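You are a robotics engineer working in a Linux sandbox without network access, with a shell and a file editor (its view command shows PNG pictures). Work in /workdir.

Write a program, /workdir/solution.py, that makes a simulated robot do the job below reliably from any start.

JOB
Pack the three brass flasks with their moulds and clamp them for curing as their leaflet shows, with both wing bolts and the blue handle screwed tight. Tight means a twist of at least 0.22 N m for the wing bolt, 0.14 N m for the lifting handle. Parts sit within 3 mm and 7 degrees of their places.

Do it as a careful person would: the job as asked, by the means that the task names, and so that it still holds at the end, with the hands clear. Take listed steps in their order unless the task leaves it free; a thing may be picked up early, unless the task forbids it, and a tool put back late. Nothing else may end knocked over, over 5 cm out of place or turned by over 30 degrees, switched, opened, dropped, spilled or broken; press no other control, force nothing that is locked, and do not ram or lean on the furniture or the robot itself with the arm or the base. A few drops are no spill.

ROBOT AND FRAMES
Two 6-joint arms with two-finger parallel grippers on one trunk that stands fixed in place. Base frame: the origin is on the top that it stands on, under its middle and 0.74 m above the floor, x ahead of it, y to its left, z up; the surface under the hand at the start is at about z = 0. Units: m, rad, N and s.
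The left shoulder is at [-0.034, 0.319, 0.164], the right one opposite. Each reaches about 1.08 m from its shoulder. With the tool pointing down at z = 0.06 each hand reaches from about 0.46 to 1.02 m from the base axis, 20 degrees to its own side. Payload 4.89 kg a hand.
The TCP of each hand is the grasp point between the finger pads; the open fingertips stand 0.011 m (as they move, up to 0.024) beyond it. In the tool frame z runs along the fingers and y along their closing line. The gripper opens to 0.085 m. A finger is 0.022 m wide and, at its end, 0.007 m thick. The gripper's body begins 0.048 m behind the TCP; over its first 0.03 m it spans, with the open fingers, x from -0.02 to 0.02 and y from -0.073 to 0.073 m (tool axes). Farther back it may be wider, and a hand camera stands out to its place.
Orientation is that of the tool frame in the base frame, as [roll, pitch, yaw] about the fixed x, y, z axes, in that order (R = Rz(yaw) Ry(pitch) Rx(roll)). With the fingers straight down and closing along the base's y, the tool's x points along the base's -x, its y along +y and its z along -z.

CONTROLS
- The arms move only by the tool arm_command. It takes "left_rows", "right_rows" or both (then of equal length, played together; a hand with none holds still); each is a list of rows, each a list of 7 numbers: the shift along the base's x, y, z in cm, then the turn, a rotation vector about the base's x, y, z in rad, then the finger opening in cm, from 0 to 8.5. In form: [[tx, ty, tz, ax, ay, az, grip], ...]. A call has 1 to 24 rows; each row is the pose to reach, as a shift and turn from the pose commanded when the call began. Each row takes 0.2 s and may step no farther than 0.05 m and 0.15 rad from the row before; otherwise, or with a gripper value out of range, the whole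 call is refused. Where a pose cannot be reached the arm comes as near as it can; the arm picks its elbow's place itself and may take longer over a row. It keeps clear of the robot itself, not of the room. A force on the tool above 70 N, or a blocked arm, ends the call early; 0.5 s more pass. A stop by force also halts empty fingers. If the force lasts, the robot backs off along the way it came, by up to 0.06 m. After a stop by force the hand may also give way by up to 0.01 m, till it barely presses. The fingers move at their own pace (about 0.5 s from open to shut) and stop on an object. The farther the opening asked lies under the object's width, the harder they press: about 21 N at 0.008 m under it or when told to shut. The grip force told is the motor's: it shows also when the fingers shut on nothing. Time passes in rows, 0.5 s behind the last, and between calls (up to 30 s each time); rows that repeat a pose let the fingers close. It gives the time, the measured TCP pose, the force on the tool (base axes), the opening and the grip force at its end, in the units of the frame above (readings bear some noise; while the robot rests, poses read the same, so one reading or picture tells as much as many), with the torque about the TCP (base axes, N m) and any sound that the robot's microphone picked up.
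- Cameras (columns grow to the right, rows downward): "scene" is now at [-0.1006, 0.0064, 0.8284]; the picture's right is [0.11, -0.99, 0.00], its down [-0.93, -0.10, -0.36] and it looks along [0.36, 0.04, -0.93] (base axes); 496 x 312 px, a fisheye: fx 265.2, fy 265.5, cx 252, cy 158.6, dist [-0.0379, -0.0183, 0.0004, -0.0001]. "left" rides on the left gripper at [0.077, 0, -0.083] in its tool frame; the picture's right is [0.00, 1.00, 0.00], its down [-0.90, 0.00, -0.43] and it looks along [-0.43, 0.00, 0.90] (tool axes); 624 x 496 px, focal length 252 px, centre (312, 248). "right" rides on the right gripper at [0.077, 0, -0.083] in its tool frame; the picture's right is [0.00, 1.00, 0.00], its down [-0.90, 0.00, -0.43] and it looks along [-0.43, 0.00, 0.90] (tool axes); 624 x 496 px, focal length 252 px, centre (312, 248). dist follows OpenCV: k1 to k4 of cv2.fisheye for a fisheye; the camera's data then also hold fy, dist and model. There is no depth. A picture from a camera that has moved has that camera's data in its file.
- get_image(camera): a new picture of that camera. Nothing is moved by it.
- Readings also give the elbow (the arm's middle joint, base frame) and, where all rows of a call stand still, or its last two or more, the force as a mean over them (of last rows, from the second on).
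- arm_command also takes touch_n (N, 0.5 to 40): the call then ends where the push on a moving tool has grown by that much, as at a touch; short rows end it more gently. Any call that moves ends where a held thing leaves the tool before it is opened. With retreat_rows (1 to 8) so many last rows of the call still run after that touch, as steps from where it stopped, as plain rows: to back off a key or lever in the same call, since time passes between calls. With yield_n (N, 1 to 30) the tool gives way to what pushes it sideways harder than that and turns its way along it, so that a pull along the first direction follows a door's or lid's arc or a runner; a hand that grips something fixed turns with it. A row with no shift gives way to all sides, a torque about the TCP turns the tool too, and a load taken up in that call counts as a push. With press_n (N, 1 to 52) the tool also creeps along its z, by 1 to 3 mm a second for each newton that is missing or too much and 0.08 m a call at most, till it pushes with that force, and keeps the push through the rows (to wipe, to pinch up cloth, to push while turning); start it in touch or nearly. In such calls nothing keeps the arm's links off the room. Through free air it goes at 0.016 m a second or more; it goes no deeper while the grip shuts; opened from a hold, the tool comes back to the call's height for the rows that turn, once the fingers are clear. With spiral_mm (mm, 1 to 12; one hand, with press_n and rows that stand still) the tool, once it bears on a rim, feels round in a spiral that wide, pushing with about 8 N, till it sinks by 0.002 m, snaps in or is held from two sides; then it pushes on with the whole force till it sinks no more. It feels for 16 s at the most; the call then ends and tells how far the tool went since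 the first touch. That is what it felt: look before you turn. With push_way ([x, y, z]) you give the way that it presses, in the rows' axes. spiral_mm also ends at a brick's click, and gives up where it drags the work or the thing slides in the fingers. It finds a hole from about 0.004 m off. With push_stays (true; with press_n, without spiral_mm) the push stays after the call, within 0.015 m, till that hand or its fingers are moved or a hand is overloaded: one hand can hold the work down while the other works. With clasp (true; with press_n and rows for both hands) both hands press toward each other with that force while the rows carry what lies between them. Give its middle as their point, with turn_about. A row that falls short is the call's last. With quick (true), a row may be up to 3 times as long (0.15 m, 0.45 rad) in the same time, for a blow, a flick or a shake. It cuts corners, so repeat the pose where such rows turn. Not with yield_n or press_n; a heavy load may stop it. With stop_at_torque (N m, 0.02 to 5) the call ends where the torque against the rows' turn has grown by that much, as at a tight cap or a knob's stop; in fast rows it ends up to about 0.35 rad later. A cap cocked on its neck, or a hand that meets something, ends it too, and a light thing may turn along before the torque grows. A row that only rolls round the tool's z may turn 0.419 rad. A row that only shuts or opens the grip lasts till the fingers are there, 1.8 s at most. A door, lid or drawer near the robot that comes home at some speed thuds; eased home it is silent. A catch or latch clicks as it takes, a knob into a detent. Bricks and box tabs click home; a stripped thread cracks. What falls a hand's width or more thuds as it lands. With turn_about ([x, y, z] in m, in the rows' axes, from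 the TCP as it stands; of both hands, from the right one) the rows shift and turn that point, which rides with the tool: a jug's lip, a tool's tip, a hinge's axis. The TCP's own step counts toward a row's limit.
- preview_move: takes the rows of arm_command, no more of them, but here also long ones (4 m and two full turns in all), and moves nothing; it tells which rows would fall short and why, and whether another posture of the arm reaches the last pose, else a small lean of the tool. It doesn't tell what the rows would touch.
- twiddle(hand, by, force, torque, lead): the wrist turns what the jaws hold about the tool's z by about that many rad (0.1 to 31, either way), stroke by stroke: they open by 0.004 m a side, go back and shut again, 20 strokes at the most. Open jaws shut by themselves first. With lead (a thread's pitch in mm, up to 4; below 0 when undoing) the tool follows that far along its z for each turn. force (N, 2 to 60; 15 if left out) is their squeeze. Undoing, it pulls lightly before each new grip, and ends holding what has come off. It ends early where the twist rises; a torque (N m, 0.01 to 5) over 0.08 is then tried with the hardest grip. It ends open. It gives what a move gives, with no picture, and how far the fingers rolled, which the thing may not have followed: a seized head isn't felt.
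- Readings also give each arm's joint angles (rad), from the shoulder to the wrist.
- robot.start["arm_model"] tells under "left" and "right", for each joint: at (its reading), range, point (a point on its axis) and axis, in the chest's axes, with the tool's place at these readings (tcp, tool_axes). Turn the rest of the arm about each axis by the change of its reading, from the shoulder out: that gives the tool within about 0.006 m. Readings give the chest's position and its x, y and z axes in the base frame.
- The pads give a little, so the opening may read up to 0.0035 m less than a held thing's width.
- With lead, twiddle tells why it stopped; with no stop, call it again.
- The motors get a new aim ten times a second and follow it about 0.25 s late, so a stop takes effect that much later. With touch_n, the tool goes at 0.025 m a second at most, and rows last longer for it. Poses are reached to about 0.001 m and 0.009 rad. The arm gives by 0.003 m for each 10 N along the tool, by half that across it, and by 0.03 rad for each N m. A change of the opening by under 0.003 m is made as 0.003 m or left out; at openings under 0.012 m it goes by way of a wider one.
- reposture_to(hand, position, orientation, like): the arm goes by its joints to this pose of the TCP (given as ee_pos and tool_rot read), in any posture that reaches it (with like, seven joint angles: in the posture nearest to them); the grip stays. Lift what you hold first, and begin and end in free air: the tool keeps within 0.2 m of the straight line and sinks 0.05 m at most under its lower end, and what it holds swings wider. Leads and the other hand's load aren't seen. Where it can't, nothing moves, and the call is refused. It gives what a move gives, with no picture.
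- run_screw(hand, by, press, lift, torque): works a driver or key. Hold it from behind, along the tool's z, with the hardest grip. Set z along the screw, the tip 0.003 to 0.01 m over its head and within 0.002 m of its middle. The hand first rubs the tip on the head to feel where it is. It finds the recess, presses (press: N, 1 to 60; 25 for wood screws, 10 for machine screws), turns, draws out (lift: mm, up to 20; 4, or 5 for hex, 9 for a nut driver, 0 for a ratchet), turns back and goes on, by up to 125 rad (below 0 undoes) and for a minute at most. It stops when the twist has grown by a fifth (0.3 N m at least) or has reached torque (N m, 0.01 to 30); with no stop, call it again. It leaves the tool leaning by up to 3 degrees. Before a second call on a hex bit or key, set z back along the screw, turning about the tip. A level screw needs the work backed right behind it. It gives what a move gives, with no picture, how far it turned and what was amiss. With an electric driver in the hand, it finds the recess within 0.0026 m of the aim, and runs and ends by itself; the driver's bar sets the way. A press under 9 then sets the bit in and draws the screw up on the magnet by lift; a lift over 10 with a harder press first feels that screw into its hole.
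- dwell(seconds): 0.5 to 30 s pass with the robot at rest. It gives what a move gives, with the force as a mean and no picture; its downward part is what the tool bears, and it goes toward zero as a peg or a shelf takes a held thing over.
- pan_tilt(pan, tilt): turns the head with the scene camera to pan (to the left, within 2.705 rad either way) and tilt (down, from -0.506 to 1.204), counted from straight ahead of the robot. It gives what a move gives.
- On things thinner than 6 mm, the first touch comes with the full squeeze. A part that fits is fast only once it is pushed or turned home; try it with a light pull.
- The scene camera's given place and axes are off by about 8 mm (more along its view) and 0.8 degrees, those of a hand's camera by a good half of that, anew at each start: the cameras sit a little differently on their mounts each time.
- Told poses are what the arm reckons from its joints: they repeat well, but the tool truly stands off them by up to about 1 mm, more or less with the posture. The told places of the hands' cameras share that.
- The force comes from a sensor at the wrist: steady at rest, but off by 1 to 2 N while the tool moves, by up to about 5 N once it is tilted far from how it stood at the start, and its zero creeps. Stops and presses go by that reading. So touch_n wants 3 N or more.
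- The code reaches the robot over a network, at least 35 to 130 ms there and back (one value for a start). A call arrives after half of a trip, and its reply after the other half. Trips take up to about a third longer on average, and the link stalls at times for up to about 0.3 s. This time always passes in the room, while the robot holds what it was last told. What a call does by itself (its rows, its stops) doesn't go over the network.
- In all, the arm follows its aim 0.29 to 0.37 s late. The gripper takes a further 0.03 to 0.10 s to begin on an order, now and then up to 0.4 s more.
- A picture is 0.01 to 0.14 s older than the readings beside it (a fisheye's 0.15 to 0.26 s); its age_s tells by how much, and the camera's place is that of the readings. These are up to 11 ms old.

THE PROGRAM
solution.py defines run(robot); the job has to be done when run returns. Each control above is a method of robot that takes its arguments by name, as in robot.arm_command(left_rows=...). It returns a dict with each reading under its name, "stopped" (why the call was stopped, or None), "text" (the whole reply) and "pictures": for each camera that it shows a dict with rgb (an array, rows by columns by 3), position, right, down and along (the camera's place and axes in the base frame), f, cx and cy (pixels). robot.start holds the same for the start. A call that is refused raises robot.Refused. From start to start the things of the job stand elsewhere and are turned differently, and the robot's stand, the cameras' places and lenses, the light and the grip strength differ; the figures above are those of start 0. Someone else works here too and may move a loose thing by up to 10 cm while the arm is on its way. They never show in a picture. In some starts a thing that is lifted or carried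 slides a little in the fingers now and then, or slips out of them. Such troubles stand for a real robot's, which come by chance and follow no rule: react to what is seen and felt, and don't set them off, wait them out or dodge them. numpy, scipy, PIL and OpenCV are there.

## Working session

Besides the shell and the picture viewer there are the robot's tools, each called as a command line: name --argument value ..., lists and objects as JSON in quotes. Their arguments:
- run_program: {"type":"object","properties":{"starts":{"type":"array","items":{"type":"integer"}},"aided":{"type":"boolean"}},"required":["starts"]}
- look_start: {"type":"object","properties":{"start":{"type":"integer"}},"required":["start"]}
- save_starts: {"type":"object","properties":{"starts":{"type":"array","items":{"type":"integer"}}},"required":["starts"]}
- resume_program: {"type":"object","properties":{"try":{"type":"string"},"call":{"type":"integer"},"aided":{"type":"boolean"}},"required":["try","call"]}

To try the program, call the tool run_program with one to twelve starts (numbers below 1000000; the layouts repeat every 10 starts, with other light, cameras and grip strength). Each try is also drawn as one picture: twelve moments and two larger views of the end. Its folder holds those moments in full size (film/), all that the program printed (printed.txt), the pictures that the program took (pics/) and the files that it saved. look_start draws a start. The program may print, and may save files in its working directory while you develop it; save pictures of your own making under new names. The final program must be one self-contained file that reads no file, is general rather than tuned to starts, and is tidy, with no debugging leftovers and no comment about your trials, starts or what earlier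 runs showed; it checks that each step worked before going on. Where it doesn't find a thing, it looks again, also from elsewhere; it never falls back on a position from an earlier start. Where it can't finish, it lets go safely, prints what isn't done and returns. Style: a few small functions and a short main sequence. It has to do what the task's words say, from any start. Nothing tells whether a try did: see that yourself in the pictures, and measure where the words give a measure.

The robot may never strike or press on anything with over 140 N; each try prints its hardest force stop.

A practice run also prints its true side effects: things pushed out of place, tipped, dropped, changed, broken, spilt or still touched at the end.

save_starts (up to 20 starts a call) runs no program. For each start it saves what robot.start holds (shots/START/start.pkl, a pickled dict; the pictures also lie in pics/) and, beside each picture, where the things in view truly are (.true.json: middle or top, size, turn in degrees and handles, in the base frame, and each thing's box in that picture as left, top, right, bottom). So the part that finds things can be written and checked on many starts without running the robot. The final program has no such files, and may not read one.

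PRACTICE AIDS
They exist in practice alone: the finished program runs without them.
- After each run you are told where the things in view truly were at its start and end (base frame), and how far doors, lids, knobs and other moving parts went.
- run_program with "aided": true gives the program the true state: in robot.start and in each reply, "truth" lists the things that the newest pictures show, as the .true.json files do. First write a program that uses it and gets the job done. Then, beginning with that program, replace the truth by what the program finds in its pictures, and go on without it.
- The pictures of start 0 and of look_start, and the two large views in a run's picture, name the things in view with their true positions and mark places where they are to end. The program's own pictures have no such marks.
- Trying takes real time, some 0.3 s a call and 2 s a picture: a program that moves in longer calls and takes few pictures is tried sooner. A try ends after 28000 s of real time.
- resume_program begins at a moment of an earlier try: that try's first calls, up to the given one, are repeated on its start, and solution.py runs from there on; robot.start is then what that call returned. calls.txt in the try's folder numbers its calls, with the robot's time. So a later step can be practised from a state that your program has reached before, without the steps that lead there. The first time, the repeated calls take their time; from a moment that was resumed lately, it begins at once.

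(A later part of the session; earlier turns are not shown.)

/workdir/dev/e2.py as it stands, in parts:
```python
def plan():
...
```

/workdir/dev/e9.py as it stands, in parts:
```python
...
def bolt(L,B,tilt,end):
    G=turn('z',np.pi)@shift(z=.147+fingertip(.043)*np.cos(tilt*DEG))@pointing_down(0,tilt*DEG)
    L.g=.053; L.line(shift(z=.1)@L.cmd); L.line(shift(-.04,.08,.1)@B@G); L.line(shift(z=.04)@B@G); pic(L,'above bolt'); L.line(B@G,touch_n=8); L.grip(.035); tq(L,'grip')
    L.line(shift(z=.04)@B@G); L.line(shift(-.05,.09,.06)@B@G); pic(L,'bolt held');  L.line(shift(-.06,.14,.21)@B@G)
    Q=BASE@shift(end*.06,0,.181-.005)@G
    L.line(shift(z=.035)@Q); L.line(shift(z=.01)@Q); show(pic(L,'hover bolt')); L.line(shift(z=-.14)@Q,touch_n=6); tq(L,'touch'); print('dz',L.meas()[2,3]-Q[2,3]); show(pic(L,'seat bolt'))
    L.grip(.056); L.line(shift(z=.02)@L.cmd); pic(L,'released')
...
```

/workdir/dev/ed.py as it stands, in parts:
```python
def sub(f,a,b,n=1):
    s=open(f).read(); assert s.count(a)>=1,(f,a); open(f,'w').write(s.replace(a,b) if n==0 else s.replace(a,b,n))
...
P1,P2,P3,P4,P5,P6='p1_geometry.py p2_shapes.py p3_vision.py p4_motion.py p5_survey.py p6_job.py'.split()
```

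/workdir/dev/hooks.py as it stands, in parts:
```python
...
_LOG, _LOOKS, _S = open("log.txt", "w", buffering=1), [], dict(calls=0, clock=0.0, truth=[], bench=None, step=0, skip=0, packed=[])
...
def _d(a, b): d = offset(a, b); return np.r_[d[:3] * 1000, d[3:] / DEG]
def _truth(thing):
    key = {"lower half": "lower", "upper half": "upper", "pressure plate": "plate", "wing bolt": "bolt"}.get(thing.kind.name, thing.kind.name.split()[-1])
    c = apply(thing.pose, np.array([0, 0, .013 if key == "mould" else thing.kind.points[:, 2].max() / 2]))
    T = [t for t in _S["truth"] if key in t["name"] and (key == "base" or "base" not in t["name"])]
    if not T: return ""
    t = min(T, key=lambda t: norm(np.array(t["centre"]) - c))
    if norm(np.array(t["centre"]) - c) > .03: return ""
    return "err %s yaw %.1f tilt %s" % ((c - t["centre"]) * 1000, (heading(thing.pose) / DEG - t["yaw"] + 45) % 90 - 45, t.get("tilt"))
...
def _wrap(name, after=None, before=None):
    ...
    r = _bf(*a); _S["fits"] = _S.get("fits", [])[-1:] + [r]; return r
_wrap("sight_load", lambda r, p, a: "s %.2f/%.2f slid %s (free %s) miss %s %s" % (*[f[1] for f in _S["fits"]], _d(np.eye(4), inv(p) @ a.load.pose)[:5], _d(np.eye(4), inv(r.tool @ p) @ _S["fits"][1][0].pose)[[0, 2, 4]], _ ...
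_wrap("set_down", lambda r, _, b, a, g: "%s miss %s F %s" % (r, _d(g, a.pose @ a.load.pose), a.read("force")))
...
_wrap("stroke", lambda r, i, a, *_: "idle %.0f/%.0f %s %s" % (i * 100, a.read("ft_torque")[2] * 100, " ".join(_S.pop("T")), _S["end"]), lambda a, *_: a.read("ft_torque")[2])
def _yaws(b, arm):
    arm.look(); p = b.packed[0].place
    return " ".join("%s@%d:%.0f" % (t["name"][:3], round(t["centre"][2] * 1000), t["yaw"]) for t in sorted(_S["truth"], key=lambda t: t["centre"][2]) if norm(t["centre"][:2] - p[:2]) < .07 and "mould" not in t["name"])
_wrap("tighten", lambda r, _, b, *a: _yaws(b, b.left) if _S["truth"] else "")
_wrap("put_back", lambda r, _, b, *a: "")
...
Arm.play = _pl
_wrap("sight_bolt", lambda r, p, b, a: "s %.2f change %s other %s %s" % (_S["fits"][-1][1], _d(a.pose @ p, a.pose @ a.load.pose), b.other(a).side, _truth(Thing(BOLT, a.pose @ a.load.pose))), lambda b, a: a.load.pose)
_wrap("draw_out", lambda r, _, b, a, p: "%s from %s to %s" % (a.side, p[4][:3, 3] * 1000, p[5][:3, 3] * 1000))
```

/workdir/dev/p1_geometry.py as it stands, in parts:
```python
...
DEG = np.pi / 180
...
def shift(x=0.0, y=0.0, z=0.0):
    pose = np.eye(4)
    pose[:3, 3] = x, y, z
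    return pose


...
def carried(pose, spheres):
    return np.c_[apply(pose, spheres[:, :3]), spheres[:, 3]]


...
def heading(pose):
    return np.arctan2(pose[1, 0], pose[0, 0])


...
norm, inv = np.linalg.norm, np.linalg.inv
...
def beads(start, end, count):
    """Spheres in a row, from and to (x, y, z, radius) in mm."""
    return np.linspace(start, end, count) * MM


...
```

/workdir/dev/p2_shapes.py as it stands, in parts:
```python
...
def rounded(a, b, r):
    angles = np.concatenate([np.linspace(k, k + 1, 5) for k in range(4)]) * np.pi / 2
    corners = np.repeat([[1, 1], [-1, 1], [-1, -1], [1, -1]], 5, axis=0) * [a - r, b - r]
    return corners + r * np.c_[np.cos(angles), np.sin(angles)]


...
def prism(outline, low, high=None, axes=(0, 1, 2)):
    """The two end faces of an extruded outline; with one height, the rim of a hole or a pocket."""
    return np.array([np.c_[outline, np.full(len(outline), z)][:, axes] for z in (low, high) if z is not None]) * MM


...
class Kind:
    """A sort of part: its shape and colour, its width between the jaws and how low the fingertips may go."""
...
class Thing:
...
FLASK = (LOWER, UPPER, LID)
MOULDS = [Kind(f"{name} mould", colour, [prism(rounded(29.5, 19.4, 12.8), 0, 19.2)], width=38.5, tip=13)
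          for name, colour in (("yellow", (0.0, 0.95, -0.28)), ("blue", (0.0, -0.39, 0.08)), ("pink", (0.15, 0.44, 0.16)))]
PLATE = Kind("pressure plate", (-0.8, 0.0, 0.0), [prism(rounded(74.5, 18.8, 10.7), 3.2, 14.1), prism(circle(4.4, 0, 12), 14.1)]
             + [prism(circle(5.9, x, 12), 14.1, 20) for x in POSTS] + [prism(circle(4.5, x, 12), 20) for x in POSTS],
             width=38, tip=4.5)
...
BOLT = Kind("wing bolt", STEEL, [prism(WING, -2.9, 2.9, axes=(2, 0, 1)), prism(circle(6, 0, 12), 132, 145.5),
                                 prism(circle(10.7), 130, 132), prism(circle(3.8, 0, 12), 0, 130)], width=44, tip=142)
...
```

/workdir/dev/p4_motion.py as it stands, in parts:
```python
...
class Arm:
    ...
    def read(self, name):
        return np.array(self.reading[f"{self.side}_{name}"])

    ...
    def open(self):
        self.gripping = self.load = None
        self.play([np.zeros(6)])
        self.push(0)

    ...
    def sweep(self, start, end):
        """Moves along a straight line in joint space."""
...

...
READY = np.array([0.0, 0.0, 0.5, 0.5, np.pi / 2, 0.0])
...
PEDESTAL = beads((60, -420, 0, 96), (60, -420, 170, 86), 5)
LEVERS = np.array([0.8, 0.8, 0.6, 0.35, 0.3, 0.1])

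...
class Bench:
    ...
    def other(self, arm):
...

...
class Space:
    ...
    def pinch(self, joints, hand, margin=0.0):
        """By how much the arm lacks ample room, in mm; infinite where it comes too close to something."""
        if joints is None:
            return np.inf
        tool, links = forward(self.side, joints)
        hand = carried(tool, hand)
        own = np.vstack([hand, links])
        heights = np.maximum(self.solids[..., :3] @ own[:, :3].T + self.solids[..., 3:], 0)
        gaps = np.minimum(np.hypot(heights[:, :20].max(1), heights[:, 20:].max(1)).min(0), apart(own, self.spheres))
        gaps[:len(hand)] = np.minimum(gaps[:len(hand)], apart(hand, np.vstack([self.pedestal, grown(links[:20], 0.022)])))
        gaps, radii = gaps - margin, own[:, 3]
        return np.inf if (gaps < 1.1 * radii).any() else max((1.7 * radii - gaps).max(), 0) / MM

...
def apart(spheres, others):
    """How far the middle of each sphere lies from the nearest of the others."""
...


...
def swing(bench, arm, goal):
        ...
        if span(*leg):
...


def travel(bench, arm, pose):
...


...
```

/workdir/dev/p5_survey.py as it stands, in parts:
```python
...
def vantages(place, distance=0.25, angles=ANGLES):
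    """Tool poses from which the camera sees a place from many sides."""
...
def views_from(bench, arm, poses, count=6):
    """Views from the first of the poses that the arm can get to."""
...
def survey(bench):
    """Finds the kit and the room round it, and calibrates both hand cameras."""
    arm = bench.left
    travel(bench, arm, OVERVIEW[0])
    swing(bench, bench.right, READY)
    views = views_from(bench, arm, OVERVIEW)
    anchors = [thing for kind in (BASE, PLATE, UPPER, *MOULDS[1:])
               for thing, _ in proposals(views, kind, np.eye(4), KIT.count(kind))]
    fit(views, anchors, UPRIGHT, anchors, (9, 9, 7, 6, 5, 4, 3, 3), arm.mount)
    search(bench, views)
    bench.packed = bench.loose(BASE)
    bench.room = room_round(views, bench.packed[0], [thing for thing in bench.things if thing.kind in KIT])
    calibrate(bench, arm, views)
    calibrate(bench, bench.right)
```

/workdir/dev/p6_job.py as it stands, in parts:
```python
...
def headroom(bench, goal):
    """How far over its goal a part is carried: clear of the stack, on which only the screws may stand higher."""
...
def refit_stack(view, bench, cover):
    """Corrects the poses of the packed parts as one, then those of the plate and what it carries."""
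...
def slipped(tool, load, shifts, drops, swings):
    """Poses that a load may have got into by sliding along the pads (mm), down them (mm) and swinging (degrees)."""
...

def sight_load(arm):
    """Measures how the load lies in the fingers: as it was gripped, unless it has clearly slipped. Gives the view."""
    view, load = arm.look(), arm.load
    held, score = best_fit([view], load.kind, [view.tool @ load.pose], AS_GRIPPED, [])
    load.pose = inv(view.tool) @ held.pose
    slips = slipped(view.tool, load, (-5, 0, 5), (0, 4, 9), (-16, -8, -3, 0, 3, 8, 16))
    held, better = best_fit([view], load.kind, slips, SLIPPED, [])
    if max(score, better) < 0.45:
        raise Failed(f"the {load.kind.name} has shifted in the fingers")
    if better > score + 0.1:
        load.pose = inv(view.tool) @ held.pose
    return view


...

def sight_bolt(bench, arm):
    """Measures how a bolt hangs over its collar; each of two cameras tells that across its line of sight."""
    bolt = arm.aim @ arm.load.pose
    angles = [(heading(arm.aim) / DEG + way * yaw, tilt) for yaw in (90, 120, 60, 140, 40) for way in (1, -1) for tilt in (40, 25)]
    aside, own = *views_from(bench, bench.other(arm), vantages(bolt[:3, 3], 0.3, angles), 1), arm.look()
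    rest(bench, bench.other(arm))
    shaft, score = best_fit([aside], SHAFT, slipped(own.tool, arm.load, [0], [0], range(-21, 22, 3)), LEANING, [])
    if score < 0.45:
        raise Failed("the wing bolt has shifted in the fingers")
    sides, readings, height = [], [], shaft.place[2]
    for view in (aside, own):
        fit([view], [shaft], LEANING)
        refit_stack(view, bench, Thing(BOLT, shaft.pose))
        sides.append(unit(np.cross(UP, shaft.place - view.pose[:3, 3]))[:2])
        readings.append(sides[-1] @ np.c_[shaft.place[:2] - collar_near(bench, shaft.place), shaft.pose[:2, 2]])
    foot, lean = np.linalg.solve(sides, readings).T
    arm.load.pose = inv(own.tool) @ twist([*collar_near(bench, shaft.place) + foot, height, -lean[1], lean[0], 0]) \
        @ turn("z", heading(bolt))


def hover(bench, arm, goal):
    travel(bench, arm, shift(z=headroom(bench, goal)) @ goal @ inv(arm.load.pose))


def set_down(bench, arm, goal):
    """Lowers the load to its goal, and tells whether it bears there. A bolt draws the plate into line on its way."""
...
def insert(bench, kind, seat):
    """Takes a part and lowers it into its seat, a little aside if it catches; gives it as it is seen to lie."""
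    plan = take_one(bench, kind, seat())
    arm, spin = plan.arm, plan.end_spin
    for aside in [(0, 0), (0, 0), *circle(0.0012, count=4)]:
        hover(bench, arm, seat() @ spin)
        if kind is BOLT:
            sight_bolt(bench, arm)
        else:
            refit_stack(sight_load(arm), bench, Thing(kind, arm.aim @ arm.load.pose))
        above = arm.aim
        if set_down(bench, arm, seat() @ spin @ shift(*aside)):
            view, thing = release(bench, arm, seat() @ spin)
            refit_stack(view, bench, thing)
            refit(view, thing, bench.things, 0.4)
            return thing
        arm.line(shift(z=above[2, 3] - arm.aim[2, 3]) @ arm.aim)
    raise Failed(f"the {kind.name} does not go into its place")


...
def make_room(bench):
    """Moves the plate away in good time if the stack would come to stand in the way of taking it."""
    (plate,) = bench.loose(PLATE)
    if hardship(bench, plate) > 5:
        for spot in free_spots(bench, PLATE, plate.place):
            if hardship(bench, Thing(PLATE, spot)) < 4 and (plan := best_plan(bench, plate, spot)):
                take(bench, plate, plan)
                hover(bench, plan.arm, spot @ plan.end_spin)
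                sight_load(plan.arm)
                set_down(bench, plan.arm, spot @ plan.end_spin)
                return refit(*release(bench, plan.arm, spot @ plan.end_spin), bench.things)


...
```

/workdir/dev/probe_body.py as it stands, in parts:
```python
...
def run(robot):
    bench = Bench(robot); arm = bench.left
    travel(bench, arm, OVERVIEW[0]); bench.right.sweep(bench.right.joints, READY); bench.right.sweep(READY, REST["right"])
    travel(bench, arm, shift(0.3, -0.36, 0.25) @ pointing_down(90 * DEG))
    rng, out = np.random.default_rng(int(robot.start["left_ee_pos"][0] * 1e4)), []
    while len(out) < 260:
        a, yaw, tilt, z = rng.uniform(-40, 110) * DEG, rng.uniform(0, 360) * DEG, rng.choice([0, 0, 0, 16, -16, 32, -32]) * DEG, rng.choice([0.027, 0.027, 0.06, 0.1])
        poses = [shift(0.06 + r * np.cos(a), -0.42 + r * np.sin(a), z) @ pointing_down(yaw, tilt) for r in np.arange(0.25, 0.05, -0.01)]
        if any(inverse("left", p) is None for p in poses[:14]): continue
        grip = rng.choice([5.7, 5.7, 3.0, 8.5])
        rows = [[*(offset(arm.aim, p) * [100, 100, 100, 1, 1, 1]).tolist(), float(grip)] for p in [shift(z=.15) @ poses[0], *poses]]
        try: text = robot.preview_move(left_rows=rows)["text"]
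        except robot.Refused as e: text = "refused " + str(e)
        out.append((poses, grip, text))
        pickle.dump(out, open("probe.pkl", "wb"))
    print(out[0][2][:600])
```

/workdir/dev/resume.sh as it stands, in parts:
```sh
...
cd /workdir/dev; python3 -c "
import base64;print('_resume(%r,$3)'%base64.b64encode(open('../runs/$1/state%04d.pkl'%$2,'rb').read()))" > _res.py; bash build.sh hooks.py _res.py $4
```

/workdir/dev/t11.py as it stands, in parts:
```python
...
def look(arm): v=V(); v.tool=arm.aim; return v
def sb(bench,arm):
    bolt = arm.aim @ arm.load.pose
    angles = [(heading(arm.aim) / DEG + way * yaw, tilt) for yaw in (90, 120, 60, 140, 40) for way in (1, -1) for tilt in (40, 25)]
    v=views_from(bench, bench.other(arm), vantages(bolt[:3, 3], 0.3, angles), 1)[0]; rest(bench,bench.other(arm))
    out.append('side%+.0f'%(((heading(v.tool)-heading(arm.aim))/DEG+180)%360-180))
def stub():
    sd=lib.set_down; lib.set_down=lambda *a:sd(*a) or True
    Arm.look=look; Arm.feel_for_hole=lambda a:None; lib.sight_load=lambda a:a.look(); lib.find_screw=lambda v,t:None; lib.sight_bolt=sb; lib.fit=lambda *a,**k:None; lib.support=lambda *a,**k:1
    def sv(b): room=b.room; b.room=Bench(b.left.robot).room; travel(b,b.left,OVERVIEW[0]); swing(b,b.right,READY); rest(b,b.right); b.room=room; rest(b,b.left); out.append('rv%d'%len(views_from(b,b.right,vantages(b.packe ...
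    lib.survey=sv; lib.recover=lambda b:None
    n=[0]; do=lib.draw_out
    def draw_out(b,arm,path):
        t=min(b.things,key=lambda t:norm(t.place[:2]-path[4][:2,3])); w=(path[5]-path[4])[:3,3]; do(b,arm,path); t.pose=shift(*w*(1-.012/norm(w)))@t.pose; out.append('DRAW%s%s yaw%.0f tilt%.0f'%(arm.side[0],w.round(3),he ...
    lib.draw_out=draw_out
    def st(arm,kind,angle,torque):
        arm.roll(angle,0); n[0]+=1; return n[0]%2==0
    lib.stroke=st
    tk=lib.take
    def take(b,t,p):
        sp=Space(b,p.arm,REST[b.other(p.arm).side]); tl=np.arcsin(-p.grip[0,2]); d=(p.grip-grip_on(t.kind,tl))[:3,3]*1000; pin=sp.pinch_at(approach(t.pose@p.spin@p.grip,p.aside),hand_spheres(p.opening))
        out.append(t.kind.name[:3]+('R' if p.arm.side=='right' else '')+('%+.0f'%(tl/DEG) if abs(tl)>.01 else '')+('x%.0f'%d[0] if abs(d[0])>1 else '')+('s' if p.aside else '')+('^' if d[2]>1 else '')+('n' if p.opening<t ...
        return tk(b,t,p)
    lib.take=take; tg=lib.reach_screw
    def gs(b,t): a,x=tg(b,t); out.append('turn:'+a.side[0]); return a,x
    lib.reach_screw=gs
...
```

```bash
cd /workdir/dev; cat ed.py; cat resume.sh; cp -r . /workdir/tmp/dev_before_ctx5 2>/dev/null; cat > e17.py <<'E'
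from ed import *
sub(P2,'''MOULDS = [Kind(f"{name} mould", colour, [prism(rounded(29.5, 19.4, 12.8), 0, 19.2)], width=38.5, tip=13)
''','''MOULD = [prism(rounded(29.65, 19.5, 12.6), 2, 18.7), prism(rounded(28.15, 18, 11.1), 20.7)]
MOULDS = [Kind(f"{name} mould", colour, MOULD, width=38.5, tip=13)
''')
sub(P4,'''LEVERS =''','''# The controller keeps the fingers' knuckles well away from the foot of either arm.
KNUCKLES, FEET = beads((0, -54, -45, 15), (0, 54, -45, 15), 2), beads((60, -420, 25, 114), (60, 420, 25, 114), 2)
LEVERS =''')
sub(P4,'''        gaps, radii = gaps - margin, own[:, 3]
''','''        gaps, radii = np.r_[gaps, apart(carried(tool, KNUCKLES), FEET)] - margin, np.r_[own[:, 3], KNUCKLES[:, 3]]
''')
sub(P5,'''    swing(bench, bench.right, READY)
''','''    bench.right.sweep(bench.right.joints, READY)
''')
sub(P6,'''def sight_load(arm):
    """Measures how the load lies in the fingers: as it was gripped, unless it has clearly slipped. Gives the view."""
    view, load = arm.look(), arm.load
''','''def sight_load(view, load):
    """Measures how a load lies in the fingers: as it was gripped, unless it has clearly slipped."""
''')
sub(P6,'''        load.pose = inv(view.tool) @ held.pose
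    return view
''','''        load.pose = inv(view.tool) @ held.pose
''')
sub(P6,'''def hover(bench, arm, goal):
    travel(bench, arm, shift(z=headroom(bench, goal)) @ goal @ inv(arm.load.pose))
''','''def hover(bench, arm, goal):
    """Brings the load over its goal and gives a view. The plate would hide the stack, so it is held to one side."""
    over, asides = shift(z=headroom(bench, goal)) @ goal, (0.05, -0.05) if arm.load.kind is PLATE else (0,)
    return views_from(bench, arm, [over @ shift(y=aside) @ inv(arm.load.pose) for aside in asides], 1)[0]
''')
sub(P6,'''        hover(bench, arm, seat() @ spin)
        if kind is BOLT:
            sight_bolt(bench, arm)
        else:
            refit_stack(sight_load(arm), bench, Thing(kind, arm.aim @ arm.load.pose))
''','''        view = hover(bench, arm, seat() @ spin)
        if kind is BOLT:
            sight_bolt(bench, arm, view)
        else:
            sight_load(view, arm.load)
            refit_stack(view, bench, Thing(kind, view.tool @ arm.load.pose))
''')
sub(P6,'def sight_bolt(bench, arm):','def sight_bolt(bench, arm, own):')
sub(P6,'''    aside, own = *views_from(bench, bench.other(arm), vantages(bolt[:3, 3], 0.3, angles), 1), arm.look()
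''','''    (aside,) = views_from(bench, bench.other(arm), vantages(bolt[:3, 3], 0.3, angles), 1)
''')
sub(P6,'''                hover(bench, plan.arm, spot @ plan.end_spin)
                sight_load(plan.arm)
''','''                sight_load(hover(bench, plan.arm, spot @ plan.end_spin), plan.arm.load)
''')
s=open('hooks.py').read()
a=s.index('_wrap("sight_load"'); b=s.index('\n',a)
s=s[:a]+'''_wrap("sight_load", lambda r, p, v, l: "s %.2f/%.2f slid %s (free %s) %s" % (*[f[1] for f in _S["fits"]], _d(np.eye(4), inv(p) @ l.pose)[:5], _d(np.eye(4), inv(v.tool @ p) @ _S["fits"][1][0].pose)[[0, 2, 4]], _truth(Thing(l.kind, v.tool @ l.pose))), lambda v, l: l.pose)'''+s[b:]
s=s.replace('_wrap("sight_bolt", lambda r, p, b, a:','_wrap("sight_bolt", lambda r, p, b, a, v:').replace('lambda b, a: a.load.pose)','lambda b, a, v: a.load.pose)')
a=s.index('def _yaws'); b=s.index('_wrap("tighten"')
s=s[:a]+'''def _yaws(b, arm):
    arm.look(); B = [t for t in _S["truth"] if "base" in t["name"]] or [dict(centre=b.packed[0].place, yaw=heading(b.packed[0].pose) / DEG)]; B = B[0]; p = np.array(B["centre"])
    return "base %.0f,%.0f " % tuple(p[:2] * 1000) + " ".join("%d:%.0f,%.0f/%.0f" % (round(t["centre"][2] * 1000), *((t["centre"] - p)[:2] * 1000), (t["yaw"] - B["yaw"] + 90) % 180 - 90) for t in sorted(_S["truth"], key=lambda t: t["centre"][2]) if norm(t["centre"][:2] - p[:2]) < .02 and "mould" not in t["name"] and "base" not in t["name"] and "handle" not in t["name"])
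'''+s[b:]
open('hooks.py','w').write(s)
s=open('t11.py').read()
s=s.replace('def sb(bench,arm):','def sb(bench,arm,own):').replace('lib.sight_load=lambda a:a.look()','lib.sight_load=lambda v,l:None').replace('swing(b,b.right,READY);','b.right.sweep(b.right.joints,READY);')
open('t11.py','w').write(s)
E
python3 e17.py; cat par.sh; cat t10.py | head -40; time bash par.sh t11.py
```

```text
def sub(f,a,b,n=1):
    s=open(f).read(); assert s.count(a)>=1,(f,a); open(f,'w').write(s.replace(a,b) if n==0 else s.replace(a,b,n))
def between(f,a,b,new):
    s=open(f).read(); i=s.index(a); j=s.index(b,i) if b else len(s); open(f,'w').write(s[:i]+new+s[j:])
P1,P2,P3,P4,P5,P6='p1_geometry.py p2_shapes.py p3_vision.py p4_motion.py p5_survey.py p6_job.py'.split()
# resume.sh RUN STATE_NO CALL [extra.py]
cd /workdir/dev; python3 -c "
import base64;print('_resume(%r,$3)'%base64.b64encode(open('../runs/$1/state%04d.pkl'%$2,'rb').read()))" > _res.py; bash build.sh hooks.py _res.py $4
export OMP_NUM_THREADS=1 OPENBLAS_NUM_THREADS=1; cd /workdir/dev; (timeout 560 python3 $1 ${2:-0 1 2 3 4} > ../tmp/o1.txt 2>&1 & timeout 560 python3 $1 ${3:-5 6 7 8 9} > ../tmp/o2.txt 2>&1; wait); cat ../tmp/o1.txt ../tmp/o2.txt
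from t9 import *
def why(sp,q,h):
    if q is None: print('unreachable'); return
    tool,links=forward(sp.side,q); hand=carried(tool,h); own=np.vstack([hand,links])
    H=np.maximum(sp.solids[...,:3]@own[:,:3].T+sp.solids[...,3:],0); g=np.hypot(H[:,:20].max(1),H[:,20:].max(1))/own[:,3]
    i,j=np.unravel_index(g.argmin(),g.shape); a=apart(own,sp.spheres)/own[:,3]; c=apart(hand,np.vstack([sp.pedestal,links[:20]]))/hand[:,3]
    k=a.argmin(); print('solid',i,'sphere',j,'of',len(hand),own[j],'%.2f'%g.min(),'| spheres %.2f'%a.min(),own[k],sp.spheres[(cdist(own[k:k+1,:3],sp.spheres[:,:3])-sp.spheres[:,3]).argmin()],'| self %.2f'%c.min())
if __name__=='__main__':
    b=Bench(Fake(0)); travel(b,b.left,OVERVIEW[0]); sp=Space(b,b.right); h=b.right.hand
    for f in np.linspace(0,1,5): why(sp,READY*(1-f)+f*REST['right'],h)
0 ok t 471 cpu 30 rv7 low yel upp-24x-12 lid+16x-12(10) low blu upp lid+8 low pin-8 upp lid pre-48 spr spr han+8(7) turn:l win side+90 win+24 side-90 turn:l turn:l turn:l
1 ok t 414 cpu 24 rv4 low yel-8 upp lid+8 low blu upp lid+8 low pin upp lid pre+24 spr spr han(3) turn:l win side+90 win+16 side-90 turn:l turn:l turn:l
2 ok t 411 cpu 31 rv4 low+8^ yel upp lid-24 low blu upp lid+16 low pin upp lid pre spr spr han+8(7) turn:l win+8 side-90 win+24 side-90 turn:l turn:l turn:l
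Looking again: the lid had to be slid out of a cramped place.
3 ok t 458 cpu 47 rv7 low yel-8 upp lid+8 low blu-8 upp lid low pin upp DRAWl[0.045 0.026 0.   ] yaw7 tilt15 lid pre spr spr han+8(7) turn:l win side+90 win+24 side-120 turn:l turn:l turn:l
4 ok t 421 cpu 28 rv4 low yel upp+16 lid+8 low blu upp lid+8 low pin-8 upp lid pre spr+8 spr han+8(6) turn:l win side-90 win+24 side-120 turn:l turn:l turn:l
5 ok t 417 cpu 33 rv4 low yel upp lid+16 low blu upp lid low pin+32 upp lid pre-8 spr spr han(3) turn:l win side-90 win+16 side-120 turn:l turn:l turn:l
Looking again: the upper half had to be slid out of a cramped place.
6 ok t 560 cpu 86 rv8 low yel upp-24 lidR low blu upp lidR-24 low pin DRAWr[0.052 0.    0.   ] yaw4 tilt30 upp+24(7) lid+8 pre spr+8 spr hanR(3) turn:l winR side+120 winR+24 side-60 turn:l turn:r turn:l
Looking again: the lid had to be slid out of a cramped place.
7 ok t 453 cpu 60 rv7 low-24 yel upp+8 lid low blu upp lid low pin upp DRAWl[0.045 0.026 0.   ] yaw40 tilt15 lid+8 pre+8 spr spr han+8(6) turn:l win side+90 win+24 side-120 turn:l turn:l turn:l
8 ok t 434 cpu 26 rv7 low+16 yel upp lid+8s(13) low blu upp lid low pin upp lid+8 pre-24 spr spr han+8(7) turn:l win side+90 win+24 side-120 turn:l turn:l turn:l
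9 ok t 432 cpu 25 rv4 low+32x12 yel upp lid-40x-12(3) low blu upp lid low pin upp lid pre spr spr han+8(6) turn:l win side+90 win+24 side-90 turn:l turn:l turn:l
real	3m51.332s
user	5m9.856s
sys	0m7.993s
```

```bash
cd /workdir/dev; ls; wc -l p*.py hooks.py; cat build.sh resume.sh ed.py; cat p1_geometry.py p2_shapes.py
```

```text
_res.py
ba.py
ba2.py
build.sh
e1.py
e10.py
e11.py
e12.py
e13.py
e14.py
e15.py
e16.py
e17.py
e2.py
e3.py
e4.py
e5.py
e6.py
e7.py
e8.py
e9.py
ed.py
hooks.py
kin.py
lib.py
old
p1_geometry.py
p2_shapes.py
p3_vision.py
p4_motion.py
p5_survey.py
p6_job.py
par.sh
probe_body.py
q1.py
q2.py
resume.sh
rl.py
t1.py
t10.py
t11.py
t12.py
t13.py
t14.py
t15.py
t16.py
t17.py
t18.py
t19.py
t2.py
t20.py
t21.py
t22.py
t23.py
t3.py
t30.py
t31.py
t32.py
t33.py
t34.py
t35.py
t36.py
t4.py
t5.py
t6.py
t7.py
t8.py
t9.py
tools.py
v1.py
v2.py
vis.py
x1.py
x2.py
x5.py
xlib.py
  157 p1_geometry.py
  120 p2_shapes.py
  250 p3_vision.py
  247 p4_motion.py
  112 p5_survey.py
  456 p6_job.py
   18 probe_body.py
   99 hooks.py
 1459 total
cd /workdir/dev; cat p1_geometry.py p2_shapes.py p3_vision.py p4_motion.py p5_survey.py p6_job.py $* > ../solution.py; python3 -m py_compile ../solution.py && wc -l ../solution.py; rm -rf ../__pycache__
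# resume.sh RUN STATE_NO CALL [extra.py]
cd /workdir/dev; python3 -c "
import base64;print('_resume(%r,$3)'%base64.b64encode(open('../runs/$1/state%04d.pkl'%$2,'rb').read()))" > _res.py; bash build.sh hooks.py _res.py $4
def sub(f,a,b,n=1):
    s=open(f).read(); assert s.count(a)>=1,(f,a); open(f,'w').write(s.replace(a,b) if n==0 else s.replace(a,b,n))
def between(f,a,b,new):
    s=open(f).read(); i=s.index(a); j=s.index(b,i) if b else len(s); open(f,'w').write(s[:i]+new+s[j:])
P1,P2,P3,P4,P5,P6='p1_geometry.py p2_shapes.py p3_vision.py p4_motion.py p5_survey.py p6_job.py'.split()
"""Packs three dental flasks and clamps them, as the FLASK CLAMP leaflet shows.

Parts are found and measured by fitting edge models to the hand cameras' pictures; the same
models serve to plan grasps and paths. Poses are 4 x 4 matrices in the base frame, in metres.
"""
import collections
import contextlib
import copy
import functools
import itertools

import cv2
import numpy as np
from scipy.spatial.distance import cdist
from scipy.spatial.transform import Rotation

MM = 0.001
DEG = np.pi / 180
UP = np.array([0.0, 0.0, 1.0])


class Failed(Exception):
    """A step did not work."""


class NoWay(Failed):
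    """The arm cannot get there safely."""


# ---------------------------------------------------------------- geometry

def shift(x=0.0, y=0.0, z=0.0):
    pose = np.eye(4)
    pose[:3, 3] = x, y, z
    return pose


def turn(axis, angle):
    i, j = {"x": (1, 2), "y": (2, 0), "z": (0, 1)}[axis]
    pose = np.eye(4)
    pose[i, i] = pose[j, j] = np.cos(angle)
    pose[j, i], pose[i, j] = np.sin(angle), -np.sin(angle)
    return pose


def twist(step):
    """The pose of a six-vector: a shift and a rotation vector."""
    pose = shift(*step[:3])
    pose[:3, :3] = Rotation.from_rotvec(step[3:6]).as_matrix()
    return pose


def moved(pose, step):
    """The pose shifted, and turned about its own origin, along the base's axes."""
    return shift(*pose[:3, 3]) @ twist(step) @ shift(*-pose[:3, 3]) @ pose


def offset(start, end):
    """The six-vector that moves one pose to another."""
    return np.r_[end[:3, 3] - start[:3, 3], Rotation.from_matrix(end[:3, :3] @ start[:3, :3].T).as_rotvec()]


def apply(pose, points):
    return points @ pose[:3, :3].T + pose[:3, 3]


def carried(pose, spheres):
    return np.c_[apply(pose, spheres[:, :3]), spheres[:, 3]]


def grown(spheres, margin):
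    return spheres + [0, 0, 0, margin]


def heading(pose):
    return np.arctan2(pose[1, 0], pose[0, 0])


def unit(vectors):
    return vectors / np.maximum(norm(vectors, axis=-1, keepdims=True), 1e-12)


def pointing_down(yaw, tilt=0.0):
    """Tool axes with the camera on the side of yaw and the fingertips tilted away from it."""
    return turn("z", yaw) @ turn("y", tilt) @ turn("x", np.pi)


norm, inv = np.linalg.norm, np.linalg.inv


# ---------------------------------------------------------------- the arms

SHOULDER = np.array([0.06, -0.42, 0.164])
UPPER_ARM, FOREARM, SIDE_OFFSET, WRIST, TOOL = 0.425, 0.392, 0.134, 0.1, 0.242
TOOL_AT_ZERO = np.array([[-1.0, 0, 0, 0], [0, 0, 1, TOOL], [0, 1, 0, 0], [0, 0, 0, 1]])
MIRROR = {"right": np.eye(4), "left": np.diag([1.0, -1, 1, 1])}
JOINT_LOW = np.array([-2.0, -1.5, 0.25, -1.0, 0.5, -2.98])
JOINT_HIGH = np.array([2.0, 1.85, 2.8, 4.6, 2.64, 2.98])


def forward(side, joints):
    """The tool's pose, and spheres (x, y, z, radius) round the arm's links."""
    shoulder = MIRROR[side] @ shift(*SHOULDER) @ turn("z", joints[0]) @ turn("y", joints[1])
    elbow = shoulder @ shift(z=UPPER_ARM) @ turn("y", joints[2])
    wrist = elbow @ shift(z=FOREARM) @ turn("y", -joints[3])
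    tool = wrist @ shift(WRIST, SIDE_OFFSET) @ turn("x", -joints[4]) @ turn("y", joints[5]) @ TOOL_AT_ZERO
    return tool @ MIRROR[side], np.vstack([carried(*link) for link in zip((shoulder, elbow, wrist), LINKS)])


def inverse(side, pose):
    """The joint angles for a pose of the tool, elbow up; None where it is out of reach."""
    centre = shift(*-SHOULDER) @ MIRROR[side] @ pose @ MIRROR[side] @ inv(TOOL_AT_ZERO)
    radius = norm(centre[:2, 3])
    if radius < SIDE_OFFSET + 0.02:
        return None
    pan = np.arctan2(centre[1, 3], centre[0, 3]) - np.arcsin(SIDE_OFFSET / radius)
    local = turn("z", -pan) @ centre
    pitch = np.arctan2(-local[0, 1], -local[2, 1])
    out, up = local[0, 3] - WRIST * np.cos(pitch), local[2, 3] + WRIST * np.sin(pitch)
    cosine = (out ** 2 + up ** 2 - UPPER_ARM ** 2 - FOREARM ** 2) / (2 * UPPER_ARM * FOREARM)
    bend = np.arccos(np.clip(cosine, -1, 1))
    lift = np.arctan2(out, up) - np.arctan2(FOREARM * np.sin(bend), UPPER_ARM + FOREARM * cosine)
    joints = np.array([pan, lift, bend, lift + bend - pitch, np.arccos(np.clip(local[1, 1], -1, 1)),
                       np.arctan2(-local[1, 0], local[1, 2])])
    return joints if (joints > JOINT_LOW).all() and (joints < JOINT_HIGH).all() else None


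def beads(start, end, count):
    """Spheres in a row, from and to (x, y, z, radius) in mm."""
    return np.linspace(start, end, count) * MM


LINKS = [np.vstack([beads((0, 40, 0, 62), (0, 150, 0, 62), 4), beads((0, 138, 50, 50), (0, 138, 400, 50), 8)]),
         np.vstack([beads((0, 10, 0, 60), (0, 150, 0, 60), 4), beads((0, 7, 50, 42), (0, 7, 390, 42), 9)]),
         np.vstack([beads((0, -15, 0, 42), (0, 130, 0, 42), 5), beads((-20, 134, 0, 42), (110, 134, 0, 42), 5)])]


def fingertip(opening):
    """How far the fingertips stand beyond the TCP."""
    return np.sqrt(0.0575 ** 2 - (opening / 2 - 0.0056) ** 2) - 0.033


@functools.lru_cache
def hand_spheres(opening):
    """Spheres round the fingers, their links, the gripper's body and the camera, in the tool frame."""
    gap, tip = opening / 2 / MM, fingertip(opening) / MM
    knuckle, elbow = (gap + 25, tip - 51), (55 + min(gap, 25) * 0.3, -60 - gap * 0.55)
    rows = [beads((0, 0, -118, 40), (0, 0, -260, 42), 7), beads((0, -22, -72, 21), (0, 22, -72, 21), 3),
            beads((81, -5, -97, 22), (81, 5, -97, 22), 2), beads((45, 0, -118, 9), (62, 0, -110, 9), 2),
            beads((-42, 0, -92, 19), (-42, 0, -110, 19), 2)]
    for s in (-1, 1):
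        rows += [beads((x, s * (gap + 3.5), tip - 3, 3.5), (x, s * (gap + 3.5), tip - 36, 3.5), 6) for x in (-8, 0, 8)]
        for x in (-1, 1):
            rows += [beads((7 * x, s * (gap + 9), tip - 12, 4.5), (9 * x, s * (gap + 10), tip - 44, 6), 5),
                     beads((11 * x, s * knuckle[0], knuckle[1], 8), (11 * x, s * elbow[0], elbow[1], 8), 5),
                     beads((12 * x, s * (gap + 7), tip - 50, 8), (12 * x, s * 13, -78, 8), 4)]
    return np.vstack(rows)


# ---------------------------------------------------------------- the parts, in mm

def rounded(a, b, r):
    angles = np.concatenate([np.linspace(k, k + 1, 5) for k in range(4)]) * np.pi / 2
    corners = np.repeat([[1, 1], [-1, 1], [-1, -1], [1, -1]], 5, axis=0) * [a - r, b - r]
    return corners + r * np.c_[np.cos(angles), np.sin(angles)]


def circle(r, x=0.0, count=20):
    angles = np.arange(count) * 2 * np.pi / count
    return np.c_[x + r * np.cos(angles), r * np.sin(angles)]


def prism(outline, low, high=None, axes=(0, 1, 2)):
    """The two end faces of an extruded outline; with one height, the rim of a hole or a pocket."""
    return np.array([np.c_[outline, np.full(len(outline), z)][:, axes] for z in (low, high) if z is not None]) * MM


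def planes_of(faces):
    """Twenty side planes and two end planes (normal, -distance) of a convex prism."""
    low, high = faces
    axis = unit(high[0] - low[0])
    sides = unit(np.cross(np.roll(low, -1, axis=0) - low, axis))
    sides *= np.sign(((low - low.mean(0)) * sides).sum())
    pick = np.arange(20) % len(low)
    normals, corners = np.vstack([sides[pick], -axis, axis]), np.vstack([low[pick], low[0], high[0]])
    return np.c_[normals, -(normals * corners).sum(1)]


def edges_of(faces):
    """Rows of: point, tangent, the normals of the two faces that meet there, 1 if it shows only as an outline."""
    first, ahead = faces[0], np.roll(faces, -1, axis=1)
    if len(faces) == 1:
        lines = [(first, ahead[0], UP, UP, 0)]
    else:
        normals = planes_of(faces)[:, :3]
        sides = normals[:len(first)]
        lines = [(first, ahead[0], sides, normals[20], 0), (faces[1], ahead[1], sides, normals[21], 0),
                 (first, faces[1], sides, np.roll(sides, 1, axis=0), 1)]
    rows = []
    for *vectors, smooth in lines:
        for start, end, one, other in zip(*np.broadcast_arrays(*vectors)):
            count = max(1, round(norm(end - start) / 0.0025))
            rows += [np.r_[start + (k + 0.5) / count * (end - start), unit(end - start), one, other, smooth]
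                     for k in range(count)]
    return np.array(rows)


class Kind:
    """A sort of part: its shape and colour, its width between the jaws and how low the fingertips may go."""

    def __init__(self, name, colour, prisms, width=0.0, tip=0.0, hollow=False, is_round=False):
        self.name, self.colour, self.hollow, self.is_round = name, np.array(colour), hollow, is_round
        self.width, self.tip = width * MM, tip * MM
        self.solids = np.array([planes_of(faces) for faces in prisms if len(faces) == 2])
        self.edges = np.vstack([edges_of(faces) for faces in prisms])
        self.points = self.edges[:, :3]


class Thing:
    def __init__(self, kind, pose):
        self.kind, self.pose = kind, pose

    @property
    def solids(self):
        return self.kind.solids @ inv(self.pose)

    @property
    def points(self):
        return apply(self.pose, self.kind.points)

    @property
    def place(self):
        return self.pose[:3, 3]


def as_one(things):
    """Several things as one rigid kind, whose frame is the base frame."""
    kind, edges = copy.copy(things[0].kind), []
    for thing in things:
        vectors = thing.kind.edges[:, 3:12].reshape(-1, 3) @ thing.pose[:3, :3].T
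        edges.append(np.c_[thing.points, vectors.reshape(-1, 9), thing.kind.edges[:, 12]])
    kind.solids, kind.edges = np.vstack([thing.solids for thing in things]), np.vstack(edges)
    kind.points = kind.edges[:, :3]
    return kind


OCTAGON = np.array([(45.8, -8.1), (45.8, 8.1), (27.8, 23.9), (-27.8, 23.9),
                    (-45.8, 8.1), (-45.8, -8.1), (-27.8, -23.9), (27.8, -23.9)])
POCKET = rounded(25.3, 15.2, 8.9)
WING = np.array([(-8.2, 132), (8.2, 132), (21.8, 145), (21.8, 152), (19.6, 154.2), (-19.6, 154.2), (-21.8, 152), (-21.8, 145)])
POSTS, RACK_HOLES, PINS = (-60, 60), (-52.2, 52.2), (-38.5, 38.5)
BRASS, STEEL = (-0.25, 0.8, -0.17), (0.0, 0.0, 0.0)

BASE = Kind("base", STEEL, [prism(rounded(73.8, 35.9, 11.7), 0, 14), prism(POCKET, 14)]
            + [prism(circle(9, x), 14, 62.4) for x in POSTS] + [prism(circle(6.6, x), 62.4) for x in POSTS])
LOWER = Kind("lower half", BRASS, [prism(OCTAGON, 3.1, 18.8), prism(rounded(30.8, 20.7, 13.2), 18.8)]
             + [prism(circle(2.4, x, 8), 18.8, 29.3) for x in PINS], width=48, tip=5)
UPPER = Kind("upper half", BRASS, [prism(OCTAGON, 0, 17.9), prism(rounded(29.9, 19.9, 12.5), 17.9)]
             + [prism(circle(2.8, x, 8), 17.9) for x in PINS], width=48, tip=3, hollow=True)
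LID = Kind("lid", BRASS, [prism(OCTAGON, 3.8, 12.1), prism(POCKET, 12.1)], width=48, tip=4.2)
FLASK = (LOWER, UPPER, LID)
MOULD = [prism(rounded(29.65, 19.5, 12.6), 2, 18.7), prism(rounded(28.15, 18, 11.1), 20.7)]
MOULDS = [Kind(f"{name} mould", colour, MOULD, width=38.5, tip=13)
          for name, colour in (("yellow", (0.0, 0.95, -0.28)), ("blue", (0.0, -0.39, 0.08)), ("pink", (0.15, 0.44, 0.16)))]
PLATE = Kind("pressure plate", (-0.8, 0.0, 0.0), [prism(rounded(74.5, 18.8, 10.7), 3.2, 14.1), prism(circle(4.4, 0, 12), 14.1)]
             + [prism(circle(5.9, x, 12), 14.1, 20) for x in POSTS] + [prism(circle(4.5, x, 12), 20) for x in POSTS],
             width=38, tip=4.5)
SPRING = Kind("spring", (-0.4, 1.0, 0.45), [prism(circle(10), 0, 25.6), prism(circle(6.8), 25.6)],
              width=20, tip=9, is_round=True)
HANDLE = Kind("handle", (-0.4, -1.1, 0.0), [prism(circle(17.2), 41.3, 58), prism(circle(5, 0, 12), 11.5, 41.3),
                                            prism(circle(8.3), 7.5, 9.1), prism(circle(3.8, 0, 12), 0, 7.5)],
              width=34, tip=42, is_round=True)
SHAFT = Kind("bolt's shaft", STEEL, [prism(circle(3.8, 0, 12), 0, 130)])
BOLT = Kind("wing bolt", STEEL, [prism(WING, -2.9, 2.9, axes=(2, 0, 1)), prism(circle(6, 0, 12), 132, 145.5),
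                                 prism(circle(10.7), 130, 132), prism(circle(3.8, 0, 12), 0, 130)], width=44, tip=142)
RACK = Kind("rack", STEEL, [prism(rounded(70.1, 22.2, 4.3), 0, 33.6)]
            + [prism(circle(4.3, x, 12), 33.6) for x in (0, *RACK_HOLES)])
```

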